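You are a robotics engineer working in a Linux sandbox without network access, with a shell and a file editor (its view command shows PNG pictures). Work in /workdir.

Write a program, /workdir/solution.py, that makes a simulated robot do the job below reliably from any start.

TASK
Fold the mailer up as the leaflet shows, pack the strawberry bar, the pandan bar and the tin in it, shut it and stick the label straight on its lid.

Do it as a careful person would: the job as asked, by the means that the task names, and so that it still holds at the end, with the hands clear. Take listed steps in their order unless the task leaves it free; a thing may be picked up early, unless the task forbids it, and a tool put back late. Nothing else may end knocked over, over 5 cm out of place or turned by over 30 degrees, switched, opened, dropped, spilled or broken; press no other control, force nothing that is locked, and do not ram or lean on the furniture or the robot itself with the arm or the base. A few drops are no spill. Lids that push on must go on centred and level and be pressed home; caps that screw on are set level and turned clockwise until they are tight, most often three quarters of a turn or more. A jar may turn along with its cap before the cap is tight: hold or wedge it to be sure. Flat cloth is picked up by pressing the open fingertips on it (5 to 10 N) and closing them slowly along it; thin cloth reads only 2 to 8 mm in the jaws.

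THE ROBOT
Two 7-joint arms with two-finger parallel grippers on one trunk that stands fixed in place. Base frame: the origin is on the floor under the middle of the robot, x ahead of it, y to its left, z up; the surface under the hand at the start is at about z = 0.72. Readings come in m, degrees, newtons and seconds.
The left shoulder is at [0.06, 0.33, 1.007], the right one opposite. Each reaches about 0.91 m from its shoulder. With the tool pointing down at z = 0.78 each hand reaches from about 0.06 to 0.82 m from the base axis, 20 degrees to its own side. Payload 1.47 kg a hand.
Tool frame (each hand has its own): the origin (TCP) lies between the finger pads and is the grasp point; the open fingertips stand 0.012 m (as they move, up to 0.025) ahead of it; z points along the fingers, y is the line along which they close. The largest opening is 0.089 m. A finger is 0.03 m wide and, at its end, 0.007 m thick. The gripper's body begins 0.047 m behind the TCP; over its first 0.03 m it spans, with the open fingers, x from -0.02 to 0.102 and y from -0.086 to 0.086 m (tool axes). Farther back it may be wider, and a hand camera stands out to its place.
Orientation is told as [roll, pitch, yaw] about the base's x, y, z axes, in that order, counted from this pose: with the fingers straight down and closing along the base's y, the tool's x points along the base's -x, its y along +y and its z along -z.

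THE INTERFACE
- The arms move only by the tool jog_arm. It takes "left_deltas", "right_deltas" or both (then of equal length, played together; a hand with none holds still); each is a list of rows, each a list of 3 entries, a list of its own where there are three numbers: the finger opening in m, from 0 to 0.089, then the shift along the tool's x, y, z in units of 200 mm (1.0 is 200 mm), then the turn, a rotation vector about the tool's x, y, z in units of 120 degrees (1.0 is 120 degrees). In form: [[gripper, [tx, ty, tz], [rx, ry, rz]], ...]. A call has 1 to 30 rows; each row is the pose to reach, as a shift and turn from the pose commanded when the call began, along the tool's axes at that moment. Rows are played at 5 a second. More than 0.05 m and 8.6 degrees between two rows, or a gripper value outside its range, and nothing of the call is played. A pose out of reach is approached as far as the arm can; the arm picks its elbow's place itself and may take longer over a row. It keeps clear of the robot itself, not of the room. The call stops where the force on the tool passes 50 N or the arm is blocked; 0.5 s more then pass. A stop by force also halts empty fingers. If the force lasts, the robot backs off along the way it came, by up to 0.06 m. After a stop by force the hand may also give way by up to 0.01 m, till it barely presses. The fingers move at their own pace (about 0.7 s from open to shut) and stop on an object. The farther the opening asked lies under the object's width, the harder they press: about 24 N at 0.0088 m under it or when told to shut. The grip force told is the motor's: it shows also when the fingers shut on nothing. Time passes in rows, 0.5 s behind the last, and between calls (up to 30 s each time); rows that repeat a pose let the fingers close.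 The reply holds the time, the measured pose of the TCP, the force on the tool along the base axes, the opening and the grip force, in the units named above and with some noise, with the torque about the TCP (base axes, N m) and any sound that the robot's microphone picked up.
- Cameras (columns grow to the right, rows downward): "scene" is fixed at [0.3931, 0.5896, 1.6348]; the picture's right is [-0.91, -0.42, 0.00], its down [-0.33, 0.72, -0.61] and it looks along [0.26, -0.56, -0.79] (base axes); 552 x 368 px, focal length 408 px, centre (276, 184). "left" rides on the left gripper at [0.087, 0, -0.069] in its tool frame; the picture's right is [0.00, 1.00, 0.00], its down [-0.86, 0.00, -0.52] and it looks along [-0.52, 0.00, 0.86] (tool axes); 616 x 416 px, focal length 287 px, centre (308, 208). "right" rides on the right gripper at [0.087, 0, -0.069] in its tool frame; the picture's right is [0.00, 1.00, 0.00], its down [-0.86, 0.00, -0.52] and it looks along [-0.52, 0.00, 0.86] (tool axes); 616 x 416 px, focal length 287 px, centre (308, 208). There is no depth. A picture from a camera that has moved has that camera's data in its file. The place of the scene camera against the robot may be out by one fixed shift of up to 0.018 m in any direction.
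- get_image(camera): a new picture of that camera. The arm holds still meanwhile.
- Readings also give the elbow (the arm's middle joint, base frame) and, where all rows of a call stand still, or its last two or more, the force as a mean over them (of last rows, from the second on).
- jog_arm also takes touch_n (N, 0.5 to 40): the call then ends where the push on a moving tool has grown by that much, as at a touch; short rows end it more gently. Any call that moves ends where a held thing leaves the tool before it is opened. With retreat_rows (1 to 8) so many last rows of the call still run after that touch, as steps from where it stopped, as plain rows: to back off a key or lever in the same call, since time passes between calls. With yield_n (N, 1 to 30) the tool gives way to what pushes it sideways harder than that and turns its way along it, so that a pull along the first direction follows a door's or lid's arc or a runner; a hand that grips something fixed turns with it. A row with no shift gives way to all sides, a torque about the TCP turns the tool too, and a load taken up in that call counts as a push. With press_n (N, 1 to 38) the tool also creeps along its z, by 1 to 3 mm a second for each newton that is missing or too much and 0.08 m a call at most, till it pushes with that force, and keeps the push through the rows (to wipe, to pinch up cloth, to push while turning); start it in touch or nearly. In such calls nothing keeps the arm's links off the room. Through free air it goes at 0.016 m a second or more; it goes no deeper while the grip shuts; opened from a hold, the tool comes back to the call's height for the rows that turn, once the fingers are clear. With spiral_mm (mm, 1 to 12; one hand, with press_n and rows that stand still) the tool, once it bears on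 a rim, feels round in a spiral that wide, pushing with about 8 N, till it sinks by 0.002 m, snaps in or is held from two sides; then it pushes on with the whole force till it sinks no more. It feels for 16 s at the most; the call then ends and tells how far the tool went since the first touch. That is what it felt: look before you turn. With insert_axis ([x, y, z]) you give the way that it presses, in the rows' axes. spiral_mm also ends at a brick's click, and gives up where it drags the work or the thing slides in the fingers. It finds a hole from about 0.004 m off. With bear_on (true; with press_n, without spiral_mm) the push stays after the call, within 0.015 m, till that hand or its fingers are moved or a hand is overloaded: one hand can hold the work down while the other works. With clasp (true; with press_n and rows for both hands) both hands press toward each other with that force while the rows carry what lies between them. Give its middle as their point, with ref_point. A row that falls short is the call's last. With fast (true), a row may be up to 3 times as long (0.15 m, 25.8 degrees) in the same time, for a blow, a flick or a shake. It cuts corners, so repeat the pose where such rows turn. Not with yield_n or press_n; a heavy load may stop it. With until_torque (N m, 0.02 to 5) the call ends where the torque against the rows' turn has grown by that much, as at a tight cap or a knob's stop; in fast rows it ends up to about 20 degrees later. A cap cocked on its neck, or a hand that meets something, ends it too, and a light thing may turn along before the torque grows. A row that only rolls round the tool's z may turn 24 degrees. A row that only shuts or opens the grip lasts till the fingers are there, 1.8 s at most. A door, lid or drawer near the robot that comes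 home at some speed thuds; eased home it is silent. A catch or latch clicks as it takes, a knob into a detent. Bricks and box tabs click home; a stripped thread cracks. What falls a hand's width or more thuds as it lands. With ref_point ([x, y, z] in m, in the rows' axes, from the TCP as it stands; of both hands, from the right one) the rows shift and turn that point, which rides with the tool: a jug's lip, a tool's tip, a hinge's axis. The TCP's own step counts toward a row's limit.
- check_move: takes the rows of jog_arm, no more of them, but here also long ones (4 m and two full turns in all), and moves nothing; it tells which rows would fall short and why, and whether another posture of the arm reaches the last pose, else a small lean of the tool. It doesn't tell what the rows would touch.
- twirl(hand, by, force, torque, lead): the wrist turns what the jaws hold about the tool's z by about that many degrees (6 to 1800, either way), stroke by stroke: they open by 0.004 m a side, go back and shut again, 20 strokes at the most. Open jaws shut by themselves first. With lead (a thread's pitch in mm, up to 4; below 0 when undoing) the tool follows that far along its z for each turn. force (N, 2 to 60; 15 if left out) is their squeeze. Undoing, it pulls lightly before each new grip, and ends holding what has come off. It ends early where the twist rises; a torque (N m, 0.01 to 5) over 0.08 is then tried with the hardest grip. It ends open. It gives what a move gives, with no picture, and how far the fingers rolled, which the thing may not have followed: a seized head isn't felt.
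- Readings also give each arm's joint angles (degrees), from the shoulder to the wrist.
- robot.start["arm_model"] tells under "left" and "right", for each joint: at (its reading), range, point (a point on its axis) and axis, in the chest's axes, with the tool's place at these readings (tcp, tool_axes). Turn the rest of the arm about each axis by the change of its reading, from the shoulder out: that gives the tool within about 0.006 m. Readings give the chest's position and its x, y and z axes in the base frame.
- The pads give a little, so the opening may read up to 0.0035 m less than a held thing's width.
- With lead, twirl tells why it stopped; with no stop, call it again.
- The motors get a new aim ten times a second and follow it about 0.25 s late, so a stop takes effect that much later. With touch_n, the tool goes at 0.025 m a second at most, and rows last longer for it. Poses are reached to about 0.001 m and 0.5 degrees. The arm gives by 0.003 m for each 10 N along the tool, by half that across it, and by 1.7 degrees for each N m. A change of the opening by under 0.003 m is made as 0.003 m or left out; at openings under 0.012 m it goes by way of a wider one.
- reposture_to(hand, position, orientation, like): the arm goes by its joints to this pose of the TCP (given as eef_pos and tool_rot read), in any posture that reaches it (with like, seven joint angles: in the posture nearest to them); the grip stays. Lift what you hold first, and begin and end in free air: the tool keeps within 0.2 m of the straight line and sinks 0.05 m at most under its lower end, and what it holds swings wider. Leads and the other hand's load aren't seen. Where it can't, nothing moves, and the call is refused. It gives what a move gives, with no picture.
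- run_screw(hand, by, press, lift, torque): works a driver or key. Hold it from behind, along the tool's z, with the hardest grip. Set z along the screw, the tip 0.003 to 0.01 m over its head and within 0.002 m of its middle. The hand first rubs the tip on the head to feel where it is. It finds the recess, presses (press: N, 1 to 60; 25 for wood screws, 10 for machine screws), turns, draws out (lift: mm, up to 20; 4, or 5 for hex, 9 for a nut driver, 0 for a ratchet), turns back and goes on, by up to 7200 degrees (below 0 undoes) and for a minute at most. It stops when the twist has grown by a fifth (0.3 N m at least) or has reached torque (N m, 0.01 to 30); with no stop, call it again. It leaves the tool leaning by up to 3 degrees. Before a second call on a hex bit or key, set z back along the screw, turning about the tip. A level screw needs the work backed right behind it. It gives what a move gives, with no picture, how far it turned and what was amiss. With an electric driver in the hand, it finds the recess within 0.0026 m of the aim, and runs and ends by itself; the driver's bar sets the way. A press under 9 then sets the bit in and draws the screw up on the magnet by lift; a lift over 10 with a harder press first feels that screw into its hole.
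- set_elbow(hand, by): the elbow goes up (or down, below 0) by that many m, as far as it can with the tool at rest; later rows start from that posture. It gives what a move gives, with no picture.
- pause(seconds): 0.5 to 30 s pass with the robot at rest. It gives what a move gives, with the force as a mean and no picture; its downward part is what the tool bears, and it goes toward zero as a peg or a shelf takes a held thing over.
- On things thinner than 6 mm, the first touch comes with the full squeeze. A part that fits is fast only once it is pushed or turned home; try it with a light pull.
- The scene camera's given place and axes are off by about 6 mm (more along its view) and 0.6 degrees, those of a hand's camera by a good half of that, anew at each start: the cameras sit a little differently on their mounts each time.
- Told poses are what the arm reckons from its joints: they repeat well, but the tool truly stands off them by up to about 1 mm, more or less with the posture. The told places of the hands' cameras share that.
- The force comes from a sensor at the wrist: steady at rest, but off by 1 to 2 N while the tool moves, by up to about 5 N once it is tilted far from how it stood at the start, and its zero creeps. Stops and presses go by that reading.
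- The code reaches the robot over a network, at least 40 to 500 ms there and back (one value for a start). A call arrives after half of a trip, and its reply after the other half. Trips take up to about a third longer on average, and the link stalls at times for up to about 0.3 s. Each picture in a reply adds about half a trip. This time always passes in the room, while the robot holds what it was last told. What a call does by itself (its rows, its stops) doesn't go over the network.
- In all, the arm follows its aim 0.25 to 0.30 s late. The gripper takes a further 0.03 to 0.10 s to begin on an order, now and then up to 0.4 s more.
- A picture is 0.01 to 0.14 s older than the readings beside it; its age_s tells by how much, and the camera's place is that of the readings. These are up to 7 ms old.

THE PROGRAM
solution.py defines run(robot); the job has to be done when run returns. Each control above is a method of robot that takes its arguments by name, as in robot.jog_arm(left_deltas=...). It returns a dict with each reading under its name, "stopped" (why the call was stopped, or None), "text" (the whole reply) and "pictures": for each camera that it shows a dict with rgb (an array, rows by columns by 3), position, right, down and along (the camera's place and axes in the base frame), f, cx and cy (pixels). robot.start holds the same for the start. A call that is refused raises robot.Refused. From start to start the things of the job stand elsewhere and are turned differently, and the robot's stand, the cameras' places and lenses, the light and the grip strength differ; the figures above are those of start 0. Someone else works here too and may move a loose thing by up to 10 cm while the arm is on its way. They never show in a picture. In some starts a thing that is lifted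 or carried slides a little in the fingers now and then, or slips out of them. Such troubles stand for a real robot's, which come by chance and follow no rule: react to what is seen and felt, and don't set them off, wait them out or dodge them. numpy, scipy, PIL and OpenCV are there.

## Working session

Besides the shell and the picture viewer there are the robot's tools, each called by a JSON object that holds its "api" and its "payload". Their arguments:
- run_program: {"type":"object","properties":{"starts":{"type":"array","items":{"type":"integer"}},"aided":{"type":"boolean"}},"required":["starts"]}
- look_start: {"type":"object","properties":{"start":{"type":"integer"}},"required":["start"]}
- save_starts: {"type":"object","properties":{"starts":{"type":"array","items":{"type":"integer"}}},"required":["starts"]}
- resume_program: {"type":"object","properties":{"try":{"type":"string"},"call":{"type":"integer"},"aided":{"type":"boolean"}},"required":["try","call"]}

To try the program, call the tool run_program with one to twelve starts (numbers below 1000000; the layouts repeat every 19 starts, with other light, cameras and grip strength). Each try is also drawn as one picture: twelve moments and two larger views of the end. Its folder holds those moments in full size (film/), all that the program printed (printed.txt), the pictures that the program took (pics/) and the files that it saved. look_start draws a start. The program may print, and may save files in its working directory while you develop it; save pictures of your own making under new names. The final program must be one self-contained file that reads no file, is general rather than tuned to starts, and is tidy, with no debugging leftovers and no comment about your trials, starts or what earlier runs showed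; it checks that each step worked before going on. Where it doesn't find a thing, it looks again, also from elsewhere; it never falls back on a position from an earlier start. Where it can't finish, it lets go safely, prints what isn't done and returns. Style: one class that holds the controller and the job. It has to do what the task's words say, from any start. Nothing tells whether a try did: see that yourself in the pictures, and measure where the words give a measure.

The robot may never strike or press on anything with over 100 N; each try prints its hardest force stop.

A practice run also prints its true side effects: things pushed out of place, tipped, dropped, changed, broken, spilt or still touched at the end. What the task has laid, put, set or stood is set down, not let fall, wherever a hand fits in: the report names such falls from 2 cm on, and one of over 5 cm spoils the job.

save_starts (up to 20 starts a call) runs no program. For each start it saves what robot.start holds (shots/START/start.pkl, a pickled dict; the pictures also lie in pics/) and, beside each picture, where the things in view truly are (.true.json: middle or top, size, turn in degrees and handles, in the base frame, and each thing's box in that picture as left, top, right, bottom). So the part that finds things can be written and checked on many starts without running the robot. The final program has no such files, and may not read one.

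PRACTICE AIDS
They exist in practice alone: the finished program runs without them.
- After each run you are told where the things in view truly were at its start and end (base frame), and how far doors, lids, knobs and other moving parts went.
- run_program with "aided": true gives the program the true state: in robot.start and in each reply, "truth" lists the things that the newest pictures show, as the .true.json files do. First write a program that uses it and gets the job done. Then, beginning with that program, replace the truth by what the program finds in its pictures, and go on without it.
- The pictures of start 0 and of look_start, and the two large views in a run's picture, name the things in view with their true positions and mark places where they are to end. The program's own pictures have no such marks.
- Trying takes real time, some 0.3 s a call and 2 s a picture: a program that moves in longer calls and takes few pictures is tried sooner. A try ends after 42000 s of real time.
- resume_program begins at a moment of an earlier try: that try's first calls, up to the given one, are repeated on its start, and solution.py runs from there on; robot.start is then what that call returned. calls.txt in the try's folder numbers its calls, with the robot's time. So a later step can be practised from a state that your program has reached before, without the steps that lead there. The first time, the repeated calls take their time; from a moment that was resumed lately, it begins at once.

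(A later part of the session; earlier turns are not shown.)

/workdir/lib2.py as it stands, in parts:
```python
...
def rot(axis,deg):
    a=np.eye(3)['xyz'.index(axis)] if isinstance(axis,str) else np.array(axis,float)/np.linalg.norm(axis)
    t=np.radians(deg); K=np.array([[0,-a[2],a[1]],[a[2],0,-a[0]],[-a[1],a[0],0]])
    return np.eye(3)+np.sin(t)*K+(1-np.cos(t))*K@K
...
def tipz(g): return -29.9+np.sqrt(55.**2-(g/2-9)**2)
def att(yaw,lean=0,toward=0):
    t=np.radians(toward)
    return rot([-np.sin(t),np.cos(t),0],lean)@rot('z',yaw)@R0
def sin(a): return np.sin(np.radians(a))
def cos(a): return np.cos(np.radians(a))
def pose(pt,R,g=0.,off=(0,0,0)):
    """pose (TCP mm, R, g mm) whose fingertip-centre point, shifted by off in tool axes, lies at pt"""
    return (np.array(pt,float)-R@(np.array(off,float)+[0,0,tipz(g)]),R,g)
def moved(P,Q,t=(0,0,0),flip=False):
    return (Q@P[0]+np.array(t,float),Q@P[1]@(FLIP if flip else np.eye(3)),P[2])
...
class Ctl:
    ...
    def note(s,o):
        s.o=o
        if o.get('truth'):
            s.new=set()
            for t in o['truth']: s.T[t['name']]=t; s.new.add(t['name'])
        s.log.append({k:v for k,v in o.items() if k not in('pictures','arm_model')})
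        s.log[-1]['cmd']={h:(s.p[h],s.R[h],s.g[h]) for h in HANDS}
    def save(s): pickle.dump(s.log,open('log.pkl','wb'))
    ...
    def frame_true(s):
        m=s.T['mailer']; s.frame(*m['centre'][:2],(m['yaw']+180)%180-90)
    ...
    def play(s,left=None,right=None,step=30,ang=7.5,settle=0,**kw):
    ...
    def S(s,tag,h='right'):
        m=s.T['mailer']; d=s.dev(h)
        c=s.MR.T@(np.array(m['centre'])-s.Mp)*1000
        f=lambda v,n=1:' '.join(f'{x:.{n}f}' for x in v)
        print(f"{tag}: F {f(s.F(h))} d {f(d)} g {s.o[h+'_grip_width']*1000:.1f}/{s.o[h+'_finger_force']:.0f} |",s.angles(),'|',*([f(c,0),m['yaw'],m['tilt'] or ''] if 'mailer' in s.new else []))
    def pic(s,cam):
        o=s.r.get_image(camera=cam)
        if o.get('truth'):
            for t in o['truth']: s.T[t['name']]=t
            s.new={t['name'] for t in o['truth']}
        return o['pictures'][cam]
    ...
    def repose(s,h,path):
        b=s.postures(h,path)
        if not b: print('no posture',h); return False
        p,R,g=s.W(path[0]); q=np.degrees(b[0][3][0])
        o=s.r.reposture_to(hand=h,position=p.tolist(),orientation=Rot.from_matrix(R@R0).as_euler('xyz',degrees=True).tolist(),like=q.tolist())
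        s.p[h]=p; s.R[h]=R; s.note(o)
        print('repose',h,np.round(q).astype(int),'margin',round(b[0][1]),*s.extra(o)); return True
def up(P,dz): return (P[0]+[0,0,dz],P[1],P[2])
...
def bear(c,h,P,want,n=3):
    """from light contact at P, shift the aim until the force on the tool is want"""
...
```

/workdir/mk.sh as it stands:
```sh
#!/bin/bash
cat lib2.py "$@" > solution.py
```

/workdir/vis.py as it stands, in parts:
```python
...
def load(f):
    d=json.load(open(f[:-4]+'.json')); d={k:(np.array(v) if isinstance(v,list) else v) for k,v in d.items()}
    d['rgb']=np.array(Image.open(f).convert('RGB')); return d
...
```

```bash
cd /workdir && cat > e3.py <<'E'
def run(robot):
    c=Ctl(robot); c.frame_true(); S=c.S
    try: go(c,S,robot)
    finally: c.save()
def go(c,S,robot):
    Rr=att(180,25,0); G=89; PT=2.5
    def Rl(yaw,pitch,roll): return rot('z',yaw)@rot('y',-pitch)@rot('x',-roll)@att(270)
    A=(-14,-44.5,0); yA=-48; yB=yA+28; roll=14
    def P(a,r,dz=6,l=roll,yw=-8,pt=PT,g=G): return pose([-56.4-r*cos(a),yB,r*sin(a)],Rl(yw,pt,l),g,(14,-g/2,-dz))
    def Q(a,r=66): return pose([-56.4-r*cos(a)-1.5*sin(a),yB,1.5+r*sin(a)-1.5*cos(a)],Rl(0,25,0),30,(14,-15,0))
    p0=pose([-137,yA,0.3],Rl(6,PT,0),G,A); h0=pose([30,-25,8.5],Rr,70)
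    c.repose('right',[up(p0,150),p0,P(20,71),Q(90),Q(170)])
    c.repose('left',[up(moved(h0,np.eye(3),[40,100,0]),150),h0])
    c.play(left=[up(h0,30)],right=[up(p0,15)])
    c.play(left=[h0],right=[p0],step=4); bear(c,'left',h0,[2,0,28],2)
    c.pic('left'); c.pic('right')
    c.play(right=[pose([-126.5,yA,0.3],Rl(6,PT,0),G,A)],step=3); S('push')
    zA=1.5+28*sin(roll)
    c.play(right=[pose([-126,yA,zA],Rl(6,PT,roll),G,A)],step=5,ang=4); S('roll')
    c.play(right=[pose([-126,yA,zA],Rl(0,PT,roll),G,A),pose([-130,yA,zA],Rl(-8,PT,roll),G,A)],step=5,ang=3); S('yaw')
    c.play(right=[P(a,r) for a,r in ((12,71),(20,71),(30,72))],step=8); S('30')
    c.play(right=[P(35,73,7,7,-4,14),P(40,74,8,0,0,25)],step=8); S('40')
    c.play(right=[P(40,74,8,0,0,25,g) for g in np.linspace(85,30,12)],step=8); S('g')
    c.play(right=[P(a,74,8,0,0,25,30) for a in (50,60,70)],step=8); S('70')
    if c.T['mailer front wall']['now']<40: return
    lo=70
    for hi in (90,120,150,176):
        c.play(right=[Q(a) for a in np.linspace(lo,hi,int((hi-lo)/10)+1)],step=12,settle=1); S(f'{hi}')
        lo=int(hi*0.55-12)
        c.play(right=[Q(a) for a in np.linspace(hi,(hi+lo)/2,4)],step=12,settle=1); S('   half')
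        c.play(right=[Q(a) if a>=65 else P(a,74,8,0,0,25,30) for a in np.linspace((hi+lo)/2,lo,4)],step=12,settle=1); S('   rest')
        c.play(right=[Q(a) if a>=65 else P(a,74,8,0,0,25,30) for a in np.linspace(lo,max(lo,70),4)],step=12); lo=max(lo,70)
    c.note(robot.pause(seconds=20)); S('end')
    c.pic('right'); c.pic('scene')
E
./mk.sh e3.py
```

```text
(no output)
```

{"api": "run_program", "payload": {"starts": [8], "aided": true}}

```text
start 8: the program ran to its end; ended at 80 s after 34 calls; force stops 1, the hardest at 52 N; side effects: mailer is still touched; mailer front is still touched; picture: runs/024_start8/film.png
truly, at the start (base frame, m): mailer middle [0.415, 0.062, 0.721], turned -90.0 degrees; strawberry bar middle [0.591, -0.286, 0.735], turned 170.0 degrees; mailer inside top [0.419, 0.062, 0.723], turned -90.0 degrees; pandan bar middle [0.58, -0.359, 0.735], turned 173.0 degrees; tin middle [0.479, -0.305, 0.738], turned 172.0 degrees; label middle [0.549, 0.342, 0.795], turned -88.0 degrees; mailer left back ear middle [0.508, 0.177, 0.721], turned to 0.0 degrees (shut 90.0, open 0.0); mailer left lid wing middle [0.601, 0.171, 0.721], turned to 0.0 degrees (shut 90.0, open 0.0); mailer back wall middle [0.509, 0.061, 0.721], turned to -0.0 degrees (shut 90.0, open 0.0); mailer left outer wall middle [0.415, 0.193, 0.721], turned to -0.0 degrees (shut 90.0, open 0.0); mailer left wall top middle [0.416, 0.234, 0.721], turned to 0.0 degrees (shut 90.0, open 0.0); mailer lid middle [0.601, 0.061, 0.721], turned to -0.0 degrees (shut 90.0, open 0.0); label feeder middle [0.586, 0.343, 0.757], turned -88.0 degrees; mailer left inner wall middle [0.416, 0.274, 0.721], turned to 0.0 degrees (shut 90.0, open 0.0); mailer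 left front ear middle [0.323, 0.178, 0.721], turned to -0.0 degrees (shut 90.0, open 0.0); mailer tuck flap middle [0.69, 0.06, 0.721], turned to -0.0 degrees (shut 90.0, open 0.0)
truly, at the end (base frame, m): mailer middle [0.419, 0.062, 0.721], turned -90.0 degrees; strawberry bar middle [0.591, -0.286, 0.735], turned 170.0 degrees; mailer inside top [0.423, 0.062, 0.723], turned -90.0 degrees; pandan bar middle [0.58, -0.359, 0.735], turned 173.0 degrees; tin middle [0.479, -0.305, 0.738], turned 172.0 degrees; label middle [0.549, 0.342, 0.795], turned -88.0 degrees; mailer back wall middle [0.513, 0.062, 0.721], turned to -0.0 degrees (shut 90.0, open 0.0); mailer front wall middle [0.356, 0.063, 0.758], turned to 80.4 degrees (shut 90.0, open 0.0); mailer right front ear middle [0.354, -0.053, 0.757], turned to -5.1 degrees (shut 90.0, open 0.0); mailer right back ear middle [0.511, -0.053, 0.722], turned to 0.0 degrees (shut 90.0, open 0.0); mailer right outer wall middle [0.419, -0.069, 0.722], turned to 0.1 degrees (shut 90.0, open 0.0); mailer left back ear middle [0.512, 0.177, 0.722], turned to 0.0 degrees (shut 90.0, open 0.0); mailer lid middle [0.605, 0.062, 0.721], turned to 0.0 degrees (shut 90.0, open 0.0); mailer right wall top middle [0.419, -0.11, 0.722], turned to -0.0 degrees (shut 90.0, open 0.0); mailer left outer wall middle [0.419, 0.193, 0.722], turned to 0.0 degrees (shut 90.0, open 0.0); mailer left front ear middle [0.355, 0.178, 0.757], turned to -5.1 degrees (shut 90.0, open 0.0)
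truly, parts that move: mailer left back ear turns from 90 (shut) to 0 (open) degrees: 0 at the start, 0 to 0 on the way, 0 at the end; mailer left lid wing turns from 90 (shut) to 0 (open) degrees: 0 at the start, 0 to 0 on the way, 0 at the end; mailer back wall turns from 90 (shut) to 0 (open) degrees: -0 at the start, -0 to 1.4 on the way, -0 at the end; mailer left outer wall turns from 90 (shut) to 0 (open) degrees: -0 at the start, -0 to 0.4 on the way, 0 at the end; mailer left wall top turns from 90 (shut) to 0 (open) degrees: 0 at the start, 0 to 0 on the way, 0 at the end; mailer lid turns from 90 (shut) to 0 (open) degrees: -0 at the start, -0 to -0 on the way, 0 at the end; mailer left inner wall turns from 90 (shut) to 0 (open) degrees: 0 at the start, 0 to 0 on the way, 0 at the end; mailer left front ear turns from 90 (shut) to 0 (open) degrees: -0 at the start, -15.7 to -0 on the way, -5.1 at the end
repose right [ 55   1   1 131  -3  47 -39] margin 42
repose left [20 24  0 96  8 84 17] margin 80
  bear: F -2.4 -0.5 20.3 d 3.3 -3.3 10.6 g 72.8/7 |  | 0 0 1 -90.0 
  bear: F -1.3 1.1 27.5 d 6.5 -3.9 14.0 g 74.4/11 |  | 0 0 1 -90.0 
push: F -7.8 -0.9 2.4 d -4.9 -0.1 -0.2 g 88.9/0 |  | 0 0 1 -90.0 
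roll: F -8.1 -1.1 0.7 d -4.8 -0.5 -1.2 g 89.1/0 | front=5 | 0 0 1 -90.0 
yaw: F -6.9 -0.1 0.2 d -4.5 0.2 -1.3 g 88.9/1 | front=5 | 0 0 1 -90.0 
30: F -7.2 0.5 -0.6 d -5.1 0.3 -1.3 g 89.1/0 | back=1 front=24 | 0 0 3 -90.0 1
40: F -3.4 1.2 -1.2 d -2.1 0.9 0.2 g 88.9/0 | front=39 | 0 0 2 -90.0 
g: F -0.7 0.0 -2.0 d -0.9 0.0 -0.2 g 30.4/0 | back=1 front=38 | 0 0 2 -90.0 1
70: F -2.8 -0.4 -1.3 d -2.0 -0.1 -0.7 g 30.8/2 | front=69 | 0 0 2 -90.0 
90: F -2.4 -0.6 -1.5 d -1.3 0.2 -0.6 g 30.8/1 | front=87 | 0 0 2 -90.0 
   half: F -0.1 0.0 -1.2 d -0.6 -0.1 0.2 g 30.4/0 | front=63 | 0 0 1 -90.0 
   rest: F 0.4 0.2 -0.3 d -0.5 -0.5 0.0 g 30.4/0 | front=42 | 0 0 1 -90.0 
120: F -0.9 0.0 1.9 d -0.5 0.3 0.8 g 30.4/0 | front=118 | 0 0 1 -90.0 
   half: F -0.6 -0.1 -0.8 d -0.8 -0.4 -0.4 g 30.4/1 | front=85 | 0 0 1 -90.0 
   rest: F 0.1 0.3 -0.3 d -0.9 0.3 0.5 g 30.4/0 | front=60 | 0 0 1 -90.0 
150: F -17.1 -6.2 19.8 d -5.8 3.3 9.9 g 32.8/7 | front=140 Lfrontear=-9 Rfrontear=-9 | 0 0 1 -90.0 
   half: F -0.6 1.3 0.8 d -0.6 0.1 0.4 g 30.4/0 | front=108 Lfrontear=-1 Rfrontear=-1 | 0 0 1 -90.0 
   rest: F 0.4 0.4 -0.4 d -0.0 0.3 0.1 g 30.4/0 | front=72 Lfrontear=-1 Rfrontear=-1 | 0 0 1 -90.0 
!! stopped in row 20 (right hand): the force on the tool passed its limit at 52 N (the readings are from after the stop) (hand on the other arm); the commanded pose is now the measured one
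176: F -2.9 -0.8 4.1 d 0.0 0.0 0.0 g 42.0/1 | front=142 Lfrontear=-16 Rfrontear=-16 | 1 0 1 -91.0 
!! stopped in row 2 (left hand): the held thing left the tool; the commanded pose is now the measured one
   half: F -2.6 0.1 3.4 d 0.0 0.0 0.0 g 30.4/0 | front=142 Lfrontear=-16 Rfrontear=-16 | 4 0 1 -90.0 
   rest: F 0.1 0.0 -0.2 d 0.4 -0.1 -0.8 g 30.4/0 | front=80 Lfrontear=-5 Rfrontear=-5 | 4 0 1 -90.0 
end: F 0.0 0.3 -0.2 d 0.6 -0.1 -0.8 g 30.4/0 | front=80 Lfrontear=-5 Rfrontear=-5 | 4 0 1 -90.0
```

```bash
cd /workdir && cat > model.py <<'E'
exec(open('/workdir/lib2.py').read())
import json,glob
def _mir(p): return [(x,-y) for x,y in p]
def _rect(x0,x1,y0,y1): return [(x0,y0),(x1,y0),(x1,y1),(x0,y1)]
PAN={'floor':(None,None,None,_rect(-56.4,56.4,-93,93)),
 'front':('floor',(-56.4,0),(0,1,0),_rect(-131,-56.4,-90,90)),
 'back':('floor',(56.4,0),(0,-1,0),_rect(56.4,131.7,-90,90)),
 'lid':('back',(131.7,0),(0,-1,0),_rect(131.7,241.5,-82,82)),
 'tuck':('lid',(241.5,0),(0,-1,0),[(241.5,-77.5),(290,-77.5),(304,-71.5),(310,-57.5),(310,57.5),(304,71.5),(290,77.5),(241.5,77.5)])}
for S,s in (('L',1),('R',-1)):
    m=(lambda p:p) if s>0 else _mir; ax=(s,0,0)
    ear=[(58.5,89.8),(129,89.8),(127.5,117),(113.5,142),(58.5,142)]
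    PAN[S+'be']=('back',(0,s*89.8),ax,m(ear)); PAN[S+'fe']=('front',(0,s*89.8),ax,m([(-x,y) for x,y in ear]))
    PAN[S+'o']=('floor',(0,s*93),ax,m(_rect(-57.5,57.5,93,168.4)))
    PAN[S+'t']=(S+'o',(0,s*168.4),ax,m(_rect(-54,54,168.4,175.2)))
    PAN[S+'i']=(S+'t',(0,s*175.2),ax,m([(-53.5,175.2),(53.5,175.2),(50.5,248.5),(-50.5,248.5)]))
    PAN[S+'w']=('lid',(0,s*81.8),ax,m([(134.5,81.8),(235,81.8),(212,147.5),(180,147.5),(160,130),(144,108)]))
def frames(A):
    T={}
    for n,(par,h,ax,poly) in PAN.items():
        if par is None: T[n]=(np.eye(3),np.zeros(3)); continue
        R,t=T[par]; Q=rot(ax,A.get(n,0)); c=np.array([*h,1.5]); T[n]=(R@Q,t+R@(c-Q@c))
    return T
def at(A,n,x,y,z=1.5):
    R,t=frames(A)[n]; return R@[x,y,z]+t
def poly_sd(poly,X):
    P=np.array(poly,float); E=np.roll(P,-1,0)-P; D=X[:,None,:]-P
    t=np.clip((D*E).sum(2)/(E*E).sum(1),0,1); d=np.linalg.norm(D-t[...,None]*E,axis=2).min(1)
    cr=E[:,0]*D[...,1]-E[:,1]*D[...,0]; ins=(cr>0).all(1)|(cr<0).all(1)
    return np.where(ins,-d,d)
def hand_boxes(g):
    z=tipz(g); B={}
    for s in (1,-1):
        k='+' if s>0 else '-'; y=lambda a,b:sorted((s*a,s*b))
        B['tip'+k]=((-15.5,15.5),y(g/2,g/2+6.5),(z-11,z)); B['fin'+k]=((-16,16),y(g/2,g/2+12),(z-42,z-11))
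        B['lnk'+k]=((-19,19),y(g/2+4,g/2+27),(z-56,z-38)); B['knu'+k]=((-19,19),y(max(0,g/2-12),50+g*.41),(min(z-76,-55),z-54))
    B['palm']=((-28,28),(-51,51),(-70,-47)); B['body']=((-38,38),(-51,51),(-150,-70))
    B['box']=((-60,-35),(-18,18),(-125,-85)); B['cam']=((72,112),(-20,20),(-103,-68)); B['stalk']=((38,85),(-6,6),(-140,-100))
    B['flange']=((-42,42),(-42,42),(-215,-150))
    return {k:np.array(v,float) for k,v in B.items()}
def box_pts(b,step):
    ax=[np.linspace(lo,hi,max(2,int(np.ceil((hi-lo)/step))+1)) for lo,hi in b]
    G=np.stack(np.meshgrid(*ax,indexing='ij'),-1).reshape(-1,3)
    return G[((G==b[:,0])|(G==b[:,1])).any(1)]
_hp={}
def hand_pts(g):
    g=round(g)
    if g not in _hp:
        L=[(k,box_pts(b,5 if k[:3] in('tip','fin') else 10)) for k,b in hand_boxes(g).items()]
        _hp[g]=(np.vstack([p for _,p in L]),np.array(sum([[k]*len(p) for k,p in L],[])))
    return _hp[g]
def box_sd(b,X):
    q=np.maximum(b[:,0]-X,X-b[:,1]); return np.linalg.norm(np.maximum(q,0),axis=1)+np.minimum(q.max(1),0)
def hand_sd(P,X,skip=()):
    Y=(X-P[0])@P[1]; best=(1e9,'')
    for k,b in hand_boxes(P[2]).items():
        if k[:3] not in skip: best=min(best,(box_sd(b,Y).min(),k))
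    return best
_pp={}
def pan_pts(n):
    if n not in _pp:
        P=np.array(PAN[n][3],float); G=np.stack(np.meshgrid(np.arange(P[:,0].min(),P[:,0].max(),6),np.arange(P[:,1].min(),P[:,1].max(),6)),-1).reshape(-1,2)
        G=G[poly_sd(P,G)<0]; E=[np.linspace(a,b,int(np.linalg.norm(b-a)/3)+2) for a,b in zip(P,np.roll(P,-1,0))]
        G=np.vstack([G]+E); _pp[n]=np.c_[G,np.full(len(G),1.5)]
    return _pp[n]
def clear(P,A,other=None,contact=(),lim=8):
    """list of (clearance,what) below lim"""
    out=[]; T=frames(A); H,names=hand_pts(P[2]); X=H@P[1].T+P[0]
    for n,(R,t) in T.items():
        d,k=hand_sd(P,pan_pts(n)@R.T+t,('tip','fin') if n in contact else ())
        if d-1.5<lim and not(n not in contact and k[:3]=='tip' and abs(R[2,2])>.999 and t[2]<1 and d>-1): out.append((round(d-1.5),k+'/'+n))
    m=np.array([k[:3] not in('tip','fin') for k in names]); i=np.argmin(np.where(m,X[:,2],1e9))
    if X[i,2]<lim+3: out.append((round(X[i,2]),names[i]+'/table'))
    if other is not None:
        d,k=hand_sd(other,X)
        if d<lim+15: out.append((round(d),'other '+k))
    return sorted(out)
def layouts():
    L={}
    for i in range(19):
        T={}
        for f in glob.glob(f'/workdir/shots/{i}/pics/*.true.json'):
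            for t in json.load(open(f))['things']: T[t['name']]=t
        L[i]=T
    return L
def draw(items,views=((-60,25),(0,0),(-90,0),(0,90)),sc=0.9,size=(400,330),ctr=(0,0,80)):
    """items: (angles, [hand poses]); one row of views each"""
    rows=[]
    for A,Hs,*tag in items:
        F=[]
        for n,(R,t) in frames(A).items(): F.append((np.c_[np.array(PAN[n][3]),np.full(len(PAN[n][3]),1.5)]@R.T+t,(190,150,100)))
        for j,P in enumerate(Hs):
            for k,b in hand_boxes(P[2]).items():
                for a in range(3):
                    for e in (0,1):
                        u,v=[i for i in range(3) if i!=a]; q=np.zeros((4,3)); q[:,a]=b[a,e]; q[:,u]=b[u,[0,1,1,0]]; q[:,v]=b[v,[0,0,1,1]]
                        F.append((q@P[1].T+P[0],(90,90,90) if k in('cam','stalk') else [(120,160,230),(230,130,130)][j]))
        ims=[]
        for az,el in views:
            V=np.array([[0,-1,0],[0,0,-1],[1,0,0]])@rot('y',-el)@rot('z',-az); im=np.full((size[1],size[0],3),255,np.uint8); zb=np.full(im.shape[:2],1e9)
            yy,xx=np.mgrid[:size[1],:size[0]]
            for q,col in F:
                c=(q-ctr)@V.T*sc+[size[0]/2,size[1]/2,0]; n=np.cross(c[1]-c[0],c[2]-c[0]); n/=np.linalg.norm(n)+1e-9
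                m=np.zeros(zb.shape,np.uint8); cv2.fillPoly(m,[np.round(c[:,:2]).astype(np.int32)],1); cv2.polylines(m,[np.round(c[:,:2]).astype(np.int32)],True,2)
                z=np.clip(c[0,2]-((xx-c[0,0])*n[0]+(yy-c[0,1])*n[1])/(n[2] if abs(n[2])>1e-3 else 1e-3),c[:,2].min(),c[:,2].max())-(m==2)*1.5
                w=(m>0)&(z<zb); zb[w]=z[w]; im[w&(m==1)]=np.array(col)*(0.65+0.35*abs(n[2])); im[w&(m==2)]=40
            if tag: cv2.putText(im,str(tag[0]),(3,14),0,0.5,(0,0,0),1)
            ims.append(im)
        rows.append(np.hstack(ims))
    from PIL import Image; Image.fromarray(np.vstack(rows)).save('/workdir/v/a.png')
E
python3 - <<'E'
exec(open('/workdir/model.py').read())
L=layouts()
for i,T in L.items():
    m=T['mailer']; yaw=(m['yaw']+180)%180-90; R=rot('z',yaw); c=np.array([*m['centre'][:2],0.72])
    def rel(n):
        if n not in T: return None
        p=R.T@(np.array(T[n]['centre'])-c)*1000; return f"{p[0]:.0f},{p[1]:.0f},{(T[n]['yaw']-yaw+90)%180-90:.0f}"
    w=c+R@[.23,.1,0]; w2=c+R@[.23,-.1,0]
    print(i,m['centre'][:2],yaw,'feeder',rel('label feeder'),'label',rel('label'),'board',rel('sample board'),'bars',rel('strawberry bar'),rel('pandan bar'),'tin',rel('tin'),'reach %.2f %.2f'%(np.hypot(w[0]-.06,w[1]-.33),np.hypot(w2[0]-.06,w2[1]+.33)))
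print(set(k for T in L.values() for k in T if not k.startswith('mailer')))
E
```

```text
0 [0.498, 0.005] 18.0 feeder None label 299,224,83 board 86,-318,43 bars 94,-268,41 144,-322,44 tin 40,-368,43 reach 0.65 0.75
1 [0.372, -0.025] -7.0 feeder None label 138,289,-86 board 232,-284,87 bars 204,-243,85 278,-246,88 tin 234,-352,87 reach 0.62 0.56
2 [0.453, 0.088] -4.0 feeder 211,318,71 label 176,330,71 board None bars 213,-233,-82 285,-220,-79 tin 267,-333,-80 reach 0.65 0.69
3 [0.424, 0.041] -4.0 feeder 125,271,83 label 89,277,83 board None bars 132,-394,0 130,-320,3 tin 238,-356,2 reach 0.63 0.64
4 [0.377, -0.013] 14.0 feeder 283,208,60 label 251,226,60 board 104,-329,68 bars 91,-280,66 159,-309,69 tin 82,-394,68 reach 0.55 0.63
5 [0.388, 0.1] 2.0 feeder 217,233,71 label 183,245,71 board None bars 290,-226,-2 290,-300,1 tin 182,-261,0 reach 0.57 0.66
6 [0.401, 0.029] 13.0 feeder None label 237,219,70 board 7,-362,81 bars -17,-317,79 56,-329,82 tin 1,-430,81 reach 0.56 0.67
7 [0.419, 0.091] -21.0 feeder 67,328,-53 label 38,306,-53 board 252,-248,-74 bars 291,-278,-76 219,-298,-73 tin 228,-184,-74 reach 0.65 0.59
8 [0.415, 0.062] 0.0 feeder 171,281,-88 label 134,280,-88 board None bars 176,-348,-10 165,-421,-7 tin 64,-367,-8 reach 0.61 0.65
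9 [0.451, 0.027] 18.0 feeder None label 314,284,65 board None bars 102,-254,76 175,-270,79 tin 114,-367,78 reach 0.59 0.72
10 [0.504, 0.124] 2.0 feeder None label 178,234,-70 board None bars 126,-272,74 197,-289,77 tin 135,-385,76 reach 0.68 0.77
11 [0.407, 0.073] -1.0 feeder None label 179,308,-82 board 157,-297,-79 bars 120,-264,-81 192,-250,-78 tin 175,-363,-79 reach 0.60 0.65
12 [0.405, 0.082] 11.0 feeder None label 282,234,-77 board 135,-315,67 bars 124,-265,65 191,-295,68 tin 114,-379,67 reach 0.56 0.69
13 [0.346, 0.15] 7.0 feeder None label 225,265,-84 board 186,-288,82 bars 163,-244,80 236,-254,83 tin 182,-356,82 reach 0.50 0.67
14 [0.524, 0.162] -30.0 feeder 101,318,-59 label 69,298,-59 board None bars 280,-180,-55 338,-136,-52 tin 373,-246,-53 reach 0.74 0.68
15 [0.376, 0.03] 27.0 feeder None label 280,197,81 board None bars -50,-446,17 -75,-376,20 tin 41,-376,19 reach 0.49 0.68
16 [0.56, 0.016] 3.0 feeder 178,290,57 label 147,310,57 board None bars 130,-221,86 204,-224,89 tin 160,-331,88 reach 0.75 0.78
17 [0.467, 0.007] -22.0 feeder None label 31,382,-71 board 298,-253,-50 bars 249,-241,-52 306,-194,-49 tin 346,-301,-50 reach 0.73 0.60
18 [0.39, 0.007] 8.0 feeder None label 287,330,67 board 143,-318,75 bars 162,-364,73 91,-346,76 tin 156,-251,75 reach 0.58 0.63
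{'label', 'sample board', 'near empty carton flap', 'pandan bar', 'label feeder', 'tin', 'strawberry bar', 'pandan wafer multipack'}
```

```bash
cd /workdir && cat > geo.py <<'E'
def grip(u,side,yaw=0,pitch=0,roll=0):
    """fingers down, closing along compass direction u; wrist leaning outward by pitch and sideways by roll"""
    return rot('z',u-side*yaw)@rot('y',pitch)@rot('x',-side*roll)@att(-90)
def scoop_poses(a,u,side):
    """a: where corner A meets the edge"""
    U=np.array([cos(u),sin(u),0]); a=np.array([*a,0.]); A=(-side*14,44.5,0); zA=1.5+28*sin(14)
    f=lambda out,z,yaw,pitch,roll: pose(a+U*out+[0,0,z],grip(u,side,yaw,pitch,roll),89,A)
    return dict(down=f(7,0,6,2.5,0),push=f(-4,0,6,2.5,0),roll=f(-4.5,zA,6,3,14),yaw=[f(-4.5,zA,0,3.5,14),f(-.5,zA,-9,5,14)])
def arc_pose(hinge,u,side,v,th,r,depth,yaw,pitch,roll,g=89):
    """corner B of the outer finger, depth short of its tip, at radius r and angle th about a hinge lying hinge from the middle"""
    U=np.array([cos(u),sin(u),0]); V=np.array([-sin(u),cos(u),0])
    pt=U*(hinge+r*cos(th)+1.5*sin(th))+V*v+[0,0,1.5+r*sin(th)-1.5*cos(th)]
    return pose(pt,grip(u,side,yaw,pitch,roll),g,(side*14,g/2,-depth))
BACK=[(5,161,6,-28,6,14),(12,161.5,6,-27,8,16),(22,162,6,-26,10,18),(35,163,7,-23,10,20),(50,164,8,-17,10,20),(65,164,10,-10,10,20),(80,164,13,-3,10,20),(92,151,0,0,10,20)]
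def back_pose(th): return arc_pose(56.4,0,1,121,th,150,0,0,10,20)
FRONT=[(12,71,6,-9,5,14,89),(20,71.5,6,-8,7,14,89),(30,72,6,-6,12,12,89),(40,73.5,8,-2,20,8,89),(47,74,8,0,25,6,70),(54,74,9,0,28,5,50),(62,74,10,0,30,5,30),(70,63,0,0,32,5,20)]
def front_pose(th): return arc_pose(56.4,180,1,-48,th,63,0,0,min(45,32+(th-70)/5),5,20)
def ear_pose(sx,sy,psi,phi,r=44,z=44,lean=48,tilt=0):
    """closed fingertips just outside the ear at fold angle psi, its wall standing at phi"""
    e=np.array([sx*cos(phi),0,sin(phi)]); n=np.array([-sx*sin(phi),0,cos(phi)]); y=np.array([0,sy,0])
    d=y*cos(psi)+n*sin(psi); out=y*sin(psi)-n*cos(psi)
    return np.array([sx*56.4,sy*89.8,1.5])+e*z+d*r,out
E
python3 - <<'E'
exec(open('/workdir/model.py').read()); exec(open('/workdir/geo.py').read())
Hb=pose([-35,0,3],grip(180,1,0,42,0),0,(0,6,0))
sp=scoop_poses((230.4,95),19.3,1)
for k in ('down','roll'): print(k,clear(sp[k],{},Hb,['Lw']))
for t in BACK:
    A=dict(back=t[0]-3*(t[0]>10),lid=6*(t[0]>10)); P=arc_pose(56.4,0,1,121,*t); print(t[0],clear(P,A,Hb,lim=5),clear(Hb,A,None,['floor'],5))
for th in (110,128,140,160):
    A=dict(back=th-3,lid=6); P=back_pose(th); print(th,clear(P,A,Hb,lim=5),clear(Hb,A,None,['floor'],5))
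best=[]
for yaw in range(0,360,30):
  for lean,tow in ((20,60),(30,60),(30,75),(30,90),(38,75),(38,90)):
    H=pose([30,20,6],att(yaw,lean,tow),0); m=99
    for th in (60,130,155):
        A=dict(back=78,front=th); r=clear(H,A,front_pose(th),['floor'],lim=25); r=[x for x in r if 'floor' not in x[1]]
        if r and r[0][0]<m: m,w=r[0]
    best.append((m,w,yaw,lean,tow))
print(sorted(best)[::-1][:8])
E
```

```text
down []
roll []
5 [(-4, 'tip+/Lw')] []
12 [(-3, 'tip+/Lw')] []
22 [(-3, 'tip+/Lw')] []
35 [(-1, 'tip+/Lw')] []
50 [(0, 'tip+/Lw')] []
65 [(0, 'fin+/Lw')] []
80 [(0, 'tip+/Lw')] []
92 [(1, 'tip+/Lw')] []
110 [(0, 'tip+/Lw')] []
128 [(0, 'tip+/Lw')] []
140 [(0, 'tip+/Lw')] [(-25, 'body/tuck'), (-19, 'body/lid')]
160 [(0, 'tip+/Lw')] [(-18, 'body/tuck'), (-13, 'palm/lid'), (1, 'cam/Rw')]
[(-11, 'other knu-', 210, 38, 90), (-11, 'other knu-', 210, 30, 90), (-11, 'other knu-', 180, 38, 90), (-11, 'other knu-', 180, 30, 75), (-11, 'body/Lw', 330, 30, 90), (-11, 'body/Lw', 150, 30, 90), (-12, 'other knu-', 180, 30, 90), (-12, 'body/Lw', 60, 30, 90)]
```

```bash
cd /workdir && python3 - <<'E'
exec(open('/workdir/model.py').read()); exec(open('/workdir/geo.py').read())
best=[]
for y in (30,60):
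 for yaw in range(0,360,30):
  for lean,tow in ((10,90),(20,90),(30,90),(30,105),(40,90),(40,100)):
    H=pose([25,y,6],att(yaw,lean,tow),0); m=99
    for th in (90,132):
        A=dict(back=76,front=th); r=clear(H,A,front_pose(th),['floor'],lim=25); r=[x for x in r if 'floor' not in x[1] and 'tip' not in x[1]]
        if r and r[0][0]<m: m,w=r[0]
    best.append((m,w,y,yaw,lean,tow))
for b in sorted(best)[::-1][:10]: print(b)
E
```

```text
(0, 'stalk/Lw', 60, 180, 40, 90)
(-4, 'other fin-', 60, 0, 40, 100)
(-5, 'palm/Lbe', 60, 330, 40, 90)
(-5, 'other fin-', 60, 330, 30, 90)
(-5, 'knu-/Lfe', 60, 210, 30, 90)
(-5, 'cam/Lw', 60, 180, 40, 100)
(-5, 'cam/Lfe', 60, 330, 30, 105)
(-5, 'box/Lw', 60, 0, 40, 90)
(-5, 'box/Lw', 60, 0, 30, 90)
(-6, 'knu+/Lbe', 60, 300, 20, 90)
```

```bash
cd /workdir && cat >> geo.py <<'E'
def pinch_front(phi,v=55,r=50,roll=30,g=0):
    return pose(np.array([-56.4-r*cos(phi),-v,1.5+r*sin(phi)]),grip(180,1,0,90-phi,roll),g)
def touching(pt,out,R,g=0):
    """pose whose fingertips touch, from the side out, the plane through pt"""
    n=R.T@out; c=np.array([13.5*np.tanh(8*n[0]),(g/2+4)*np.tanh(8*n[1]),2.5])
    return pose(pt+2.5*out,R,g,-c*[1,1,1])
E
python3 - <<'E'
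exec(open('/workdir/model.py').read()); exec(open('/workdir/geo.py').read())
best=[]
for x,y in ((15,0),(15,30)):
 for yaw in range(0,360,45):
  for lean,tow in ((0,90),(15,90),(25,90),(25,110)):
    H=pose([x,y,5],att(yaw,lean,tow),0); m=99;w=''
    for th,P in ((30,arc_pose(56.4,180,1,-62,30,72,6,-6,12,14)),(55,arc_pose(56.4,180,1,-62,55,74,20,0,35,20,40))):
        A=dict(back=76,front=th); r=clear(H,A,P,['floor'],lim=25); r=[x for x in r if 'floor' not in x[1] and 'tip' not in x[1]]
        if r and r[0][0]<m: m,w=r[0]
    best.append((m,w,x,y,yaw,lean,tow))
for b in sorted(best)[::-1][:6]: print(b)
H=pinch_front(88)
for psi,phi in ((0,78),(40,88),(90,84),(145,76)):
  best=[]
  for yaw in range(0,360,30):
    for lean,tow in [(l,t) for l in (15,30,45,55) for t in (70,90,110,130)]:
        pt,out=ear_pose(1,1,psi,phi,38,42); P=touching(pt,out,att(yaw,lean,tow))
        r=clear(P,dict(back=phi,front=88,Lbe=psi),H,['Lbe'],lim=20); r2=clear(P,dict(back=phi,front=88,Lbe=psi),None,[],lim=-1.5)
        r=sorted(r+r2)
        best.append((r[0] if r else (20,''),yaw,lean,tow))
  print(psi,sorted(best)[::-1][:7])
E
```

```text
(-2, 'other knu-', 15, 0, 270, 0, 90)
(-2, 'other knu-', 15, 0, 90, 0, 90)
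(-2, 'other cam', 15, 0, 45, 0, 90)
(-5, 'stalk/lid', 15, 0, 180, 0, 90)
(-8, 'other knu-', 15, 30, 270, 25, 90)
(-8, 'other knu-', 15, 30, 90, 25, 90)
0 [((2, 'knu-/Lw'), 0, 55, 70), ((2, 'knu+/Lw'), 180, 55, 70), ((-2, 'fin-/Lbe'), 330, 55, 70), ((-2, 'fin-/Lbe'), 210, 55, 70), ((-2, 'fin-/Lbe'), 210, 45, 70), ((-2, 'fin+/Lbe'), 150, 55, 70), ((-2, 'fin+/Lbe'), 30, 55, 70)]
40 [((15, 'palm/Lw'), 60, 55, 90), ((15, 'box/Lw'), 270, 45, 90), ((11, 'palm/Lw'), 180, 55, 110), ((11, 'palm/Lw'), 0, 55, 110), ((8, 'palm/Lw'), 30, 55, 70), ((8, 'knu-/Lw'), 30, 55, 110), ((8, 'knu+/Lw'), 210, 55, 110)]
90 [((20, ''), 330, 45, 110), ((18, 'lnk-/Lbe'), 30, 45, 130), ((18, 'lnk+/Lbe'), 210, 45, 130), ((17, 'box/Lw'), 330, 55, 90), ((16, 'knu-/front'), 330, 30, 130), ((16, 'box/Lw'), 330, 30, 110), ((16, 'body/Lfe'), 210, 55, 130)]
145 [((17, 'lnk-/Lbe'), 30, 30, 130), ((17, 'box/Lw'), 0, 30, 110), ((16, 'lnk-/Lbe'), 30, 45, 110), ((16, 'cam/Lfe'), 0, 30, 130), ((15, 'lnk-/Lbe'), 0, 15, 130), ((14, 'lnk-/Lbe'), 30, 15, 130), ((13, 'lnk-/Lbe'), 30, 30, 110)]
```

```bash
cd /workdir && python3 - <<'E'
exec(open('/workdir/model.py').read()); exec(open('/workdir/geo.py').read())
best=[]
for x,y in ((10,10),(10,30)):
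 for yaw in range(0,360,45):
  for lean,tow in ((10,90),(20,90),(25,90),(25,75)):
    H=pose([x,y,5],att(yaw,lean,tow),0); m=99;w=''
    for th,P in ((30,arc_pose(56.4,180,1,58,30,72,6,-6,12,14)),(55,arc_pose(56.4,180,1,58,55,74,20,0,35,20,40))):
        A=dict(back=76,front=th); r=clear(H,A,P,['floor'],lim=25); r=[x for x in r if 'floor' not in x[1] and 'tip' not in x[1]]
        if r and r[0][0]<m: m,w=r[0]
    best.append((m,w,x,y,yaw,lean,tow))
for b in sorted(best)[::-1][:6]: print(b)
H=pinch_front(88,45)
def search(cases,leans,tows,z,r,sx=1):
  best=[]; n='Lbe' if sx>0 else 'Lfe'
  for yaw in range(0,360,45):
    for lean,tow in [(l,t) for l in leans for t in tows]:
        rr=[]
        for psi,phi in cases:
            pt,out=ear_pose(sx,1,psi,phi,r,z); P=touching(pt,out,att(yaw,lean,tow))
            A=dict(back=phi,front=88,Lbe=psi) if sx>0 else dict(back=78,front=phi,Lbe=72,Lfe=psi)
            rr+=[(*x,psi) for x in clear(P,A,H,[n],lim=20)+clear(P,A,None,[],lim=-3)]
        best.append((min(rr) if rr else (20,''),yaw,lean,tow))
  for b in sorted(best)[::-1][:5]: print(b)
print('stroke1'); search(((0,76),(40,90),(75,90)),(50,60),(0,15,30),28,38)
print('stroke2'); search(((28,80),(90,84),(145,72)),(10,20,30),(90,135,180),40,38)
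print('front'); search(((0,88),(90,88),(145,88)),(10,20),(45,90,135),40,38,-1)
E
```

```text
(12, 'box/lid', 10, 30, 0, 10, 90)
(10, 'box/lid', 10, 10, 0, 20, 90)
(10, 'box/Lw', 10, 30, 0, 20, 90)
(9, 'box/lid', 10, 10, 0, 25, 90)
(8, 'knu+/back', 10, 30, 270, 10, 90)
(8, 'box/Lw', 10, 30, 0, 25, 90)
stroke1
((-1, 'cam/Lw', 75), 45, 60, 15)
((-3, 'palm/Lw', 75), 270, 60, 30)
((-3, 'palm/Lw', 75), 90, 60, 30)
((-4, 'lnk-/back', 75), 45, 60, 0)
((-5, 'knu-/Lw', 75), 0, 60, 30)
stroke2
((-7, 'knu+/Lw', 28), 315, 20, 180)
((-7, 'fin-/Lbe', 28), 315, 30, 135)
((-7, 'fin-/Lbe', 28), 270, 30, 135)
((-7, 'fin-/Lbe', 28), 270, 20, 180)
((-7, 'fin-/Lbe', 28), 225, 30, 135)
front
((-3, 'fin-/Lfe', 90), 0, 20, 90)
((-4, 'fin-/Lfe', 0), 45, 10, 135)
((-4, 'fin+/Lfe', 0), 225, 10, 135)
((-5, 'fin-/Lfe', 145), 0, 20, 135)
((-5, 'fin-/Lfe', 90), 0, 10, 135)
```

```bash
cd /workdir && cat >> geo.py <<'E'
def ear_path(sx,sy):
    """poses that fold an ear; the far finger hooks a back ear from the front, under the lid's wing"""
    out=[]
    if sx>0: T=[(-28,76,66,44,-30,22,40),(-28,76,40,42,-30,22,40),(-5,86,38,40,-30,22,40),(20,90,37,40,-28,22,40),(45,90,37,36,-24,22,40),(68,90,36,32,-22,20,30),(88,88,36,30,-20,18,12),(100,86,36,28,-20,18,0),(116,83,36,26,-20,16,0),(132,80,36,26,-20,14,0),(148,77,36,26,-20,12,0)]
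    else: T=[(p,88,37,36,0,18,0) for p in (-22,-22,0,22,45,68,90,105,120,135,148)]
    for psi,phi,r,z,pitch,roll,g in T:
        pt,n=ear_pose(sx,sy,psi,phi,r,z); R=grip(0,sy,0,pitch,roll); k=R.T@n
        back=-(g/2+6.5)*np.tanh(4*k[1]) if (sx<0 or psi>90) else g/2
        out.append(pose(pt+1.5*n,R,g,(-sy*15,back,0)))
    return out
E
python3 - <<'E'
exec(open('/workdir/model.py').read()); exec(open('/workdir/geo.py').read())
H=pinch_front(88,45)
for sx,n,phis in ((1,'Lbe',[76,76,86,90,90,90,88,86,83,80,77]),(-1,'Lfe',[88]*11)):
  psi=-3
  for P,phi in zip(ear_path(sx,1),phis):
    A=dict(back=phi,front=88) if sx>0 else dict(back=78,front=88,Lbe=72)
    while psi<175:
        A[n]=psi; R,t=frames(A)[n]
        if hand_sd(P,pan_pts(n)@R.T+t)[0]>1.5 and (R.T@(P[0]+P[1]@[0,P[2]/2,tipz(P[2])]-t))[2]<1.5: break
        psi+=2
    print(n,psi,clear(P,A,H,[n],lim=14))
E
```

```text
Lbe -3 [(6, 'fin-/Li'), (7, 'fin-/Lt')]
Lbe 1 [(0, 'knu+/Lw'), (8, 'lnk+/Lbe'), (13, 'fin-/Lt')]
Lbe 13 [(3, 'knu+/Lw'), (11, 'lnk+/Lbe')]
Lbe 29 [(0, 'knu-/Lfe'), (1, 'knu+/Lw'), (14, 'lnk+/Lbe')]
Lbe 47 [(-8, 'knu-/Lfe'), (4, 'knu+/Lw'), (11, 'lnk+/Lbe')]
Lbe 69 [(-12, 'knu-/Lfe'), (7, 'knu+/Lw'), (9, 'lnk+/Lbe')]
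Lbe 89 [(-1, 'knu-/Lfe'), (7, 'knu+/Lw'), (9, 'lnk+/Lbe'), (12, 'palm/front')]
Lbe 101 [(7, 'lnk+/Lbe'), (7, 'palm/Lfe'), (7, 'palm/front'), (11, 'knu+/Lw')]
Lbe 117 [(6, 'lnk+/Lbe'), (7, 'palm/front'), (8, 'palm/Lfe'), (13, 'knu+/Lw')]
Lbe 133 [(5, 'lnk+/Lbe'), (11, 'knu+/Lw'), (13, 'palm/front'), (14, 'palm/Lfe')]
Lbe 149 [(6, 'lnk+/Lbe'), (7, 'knu+/Lw'), (10, 'knu+/lid')]
Lfe -3 [(7, 'lnk+/Lfe')]
Lfe -3 [(7, 'lnk+/Lfe')]
Lfe 9 [(9, 'lnk+/Lfe')]
Lfe 29 [(10, 'lnk+/Lfe')]
Lfe 47 [(11, 'lnk+/Lfe')]
Lfe 69 [(11, 'lnk+/Lfe')]
Lfe 91 [(8, 'lnk-/Lfe'), (13, 'lnk+/Lbe'), (13, 'lnk-/front')]
Lfe 107 [(4, 'lnk-/Lfe'), (8, 'lnk+/Lbe'), (14, 'lnk-/front')]
Lfe 121 [(0, 'lnk-/Lfe'), (10, 'lnk+/Lbe'), (12, 'knu-/front')]
Lfe 153 [(0, 'lnk-/Lfe'), (6, 'lnk-/front'), (10, 'knu+/Lbe')]
Lfe 175 [(-2, 'lnk-/Lfe'), (0, 'lnk-/front'), (10, 'knu+/Lbe')]
```

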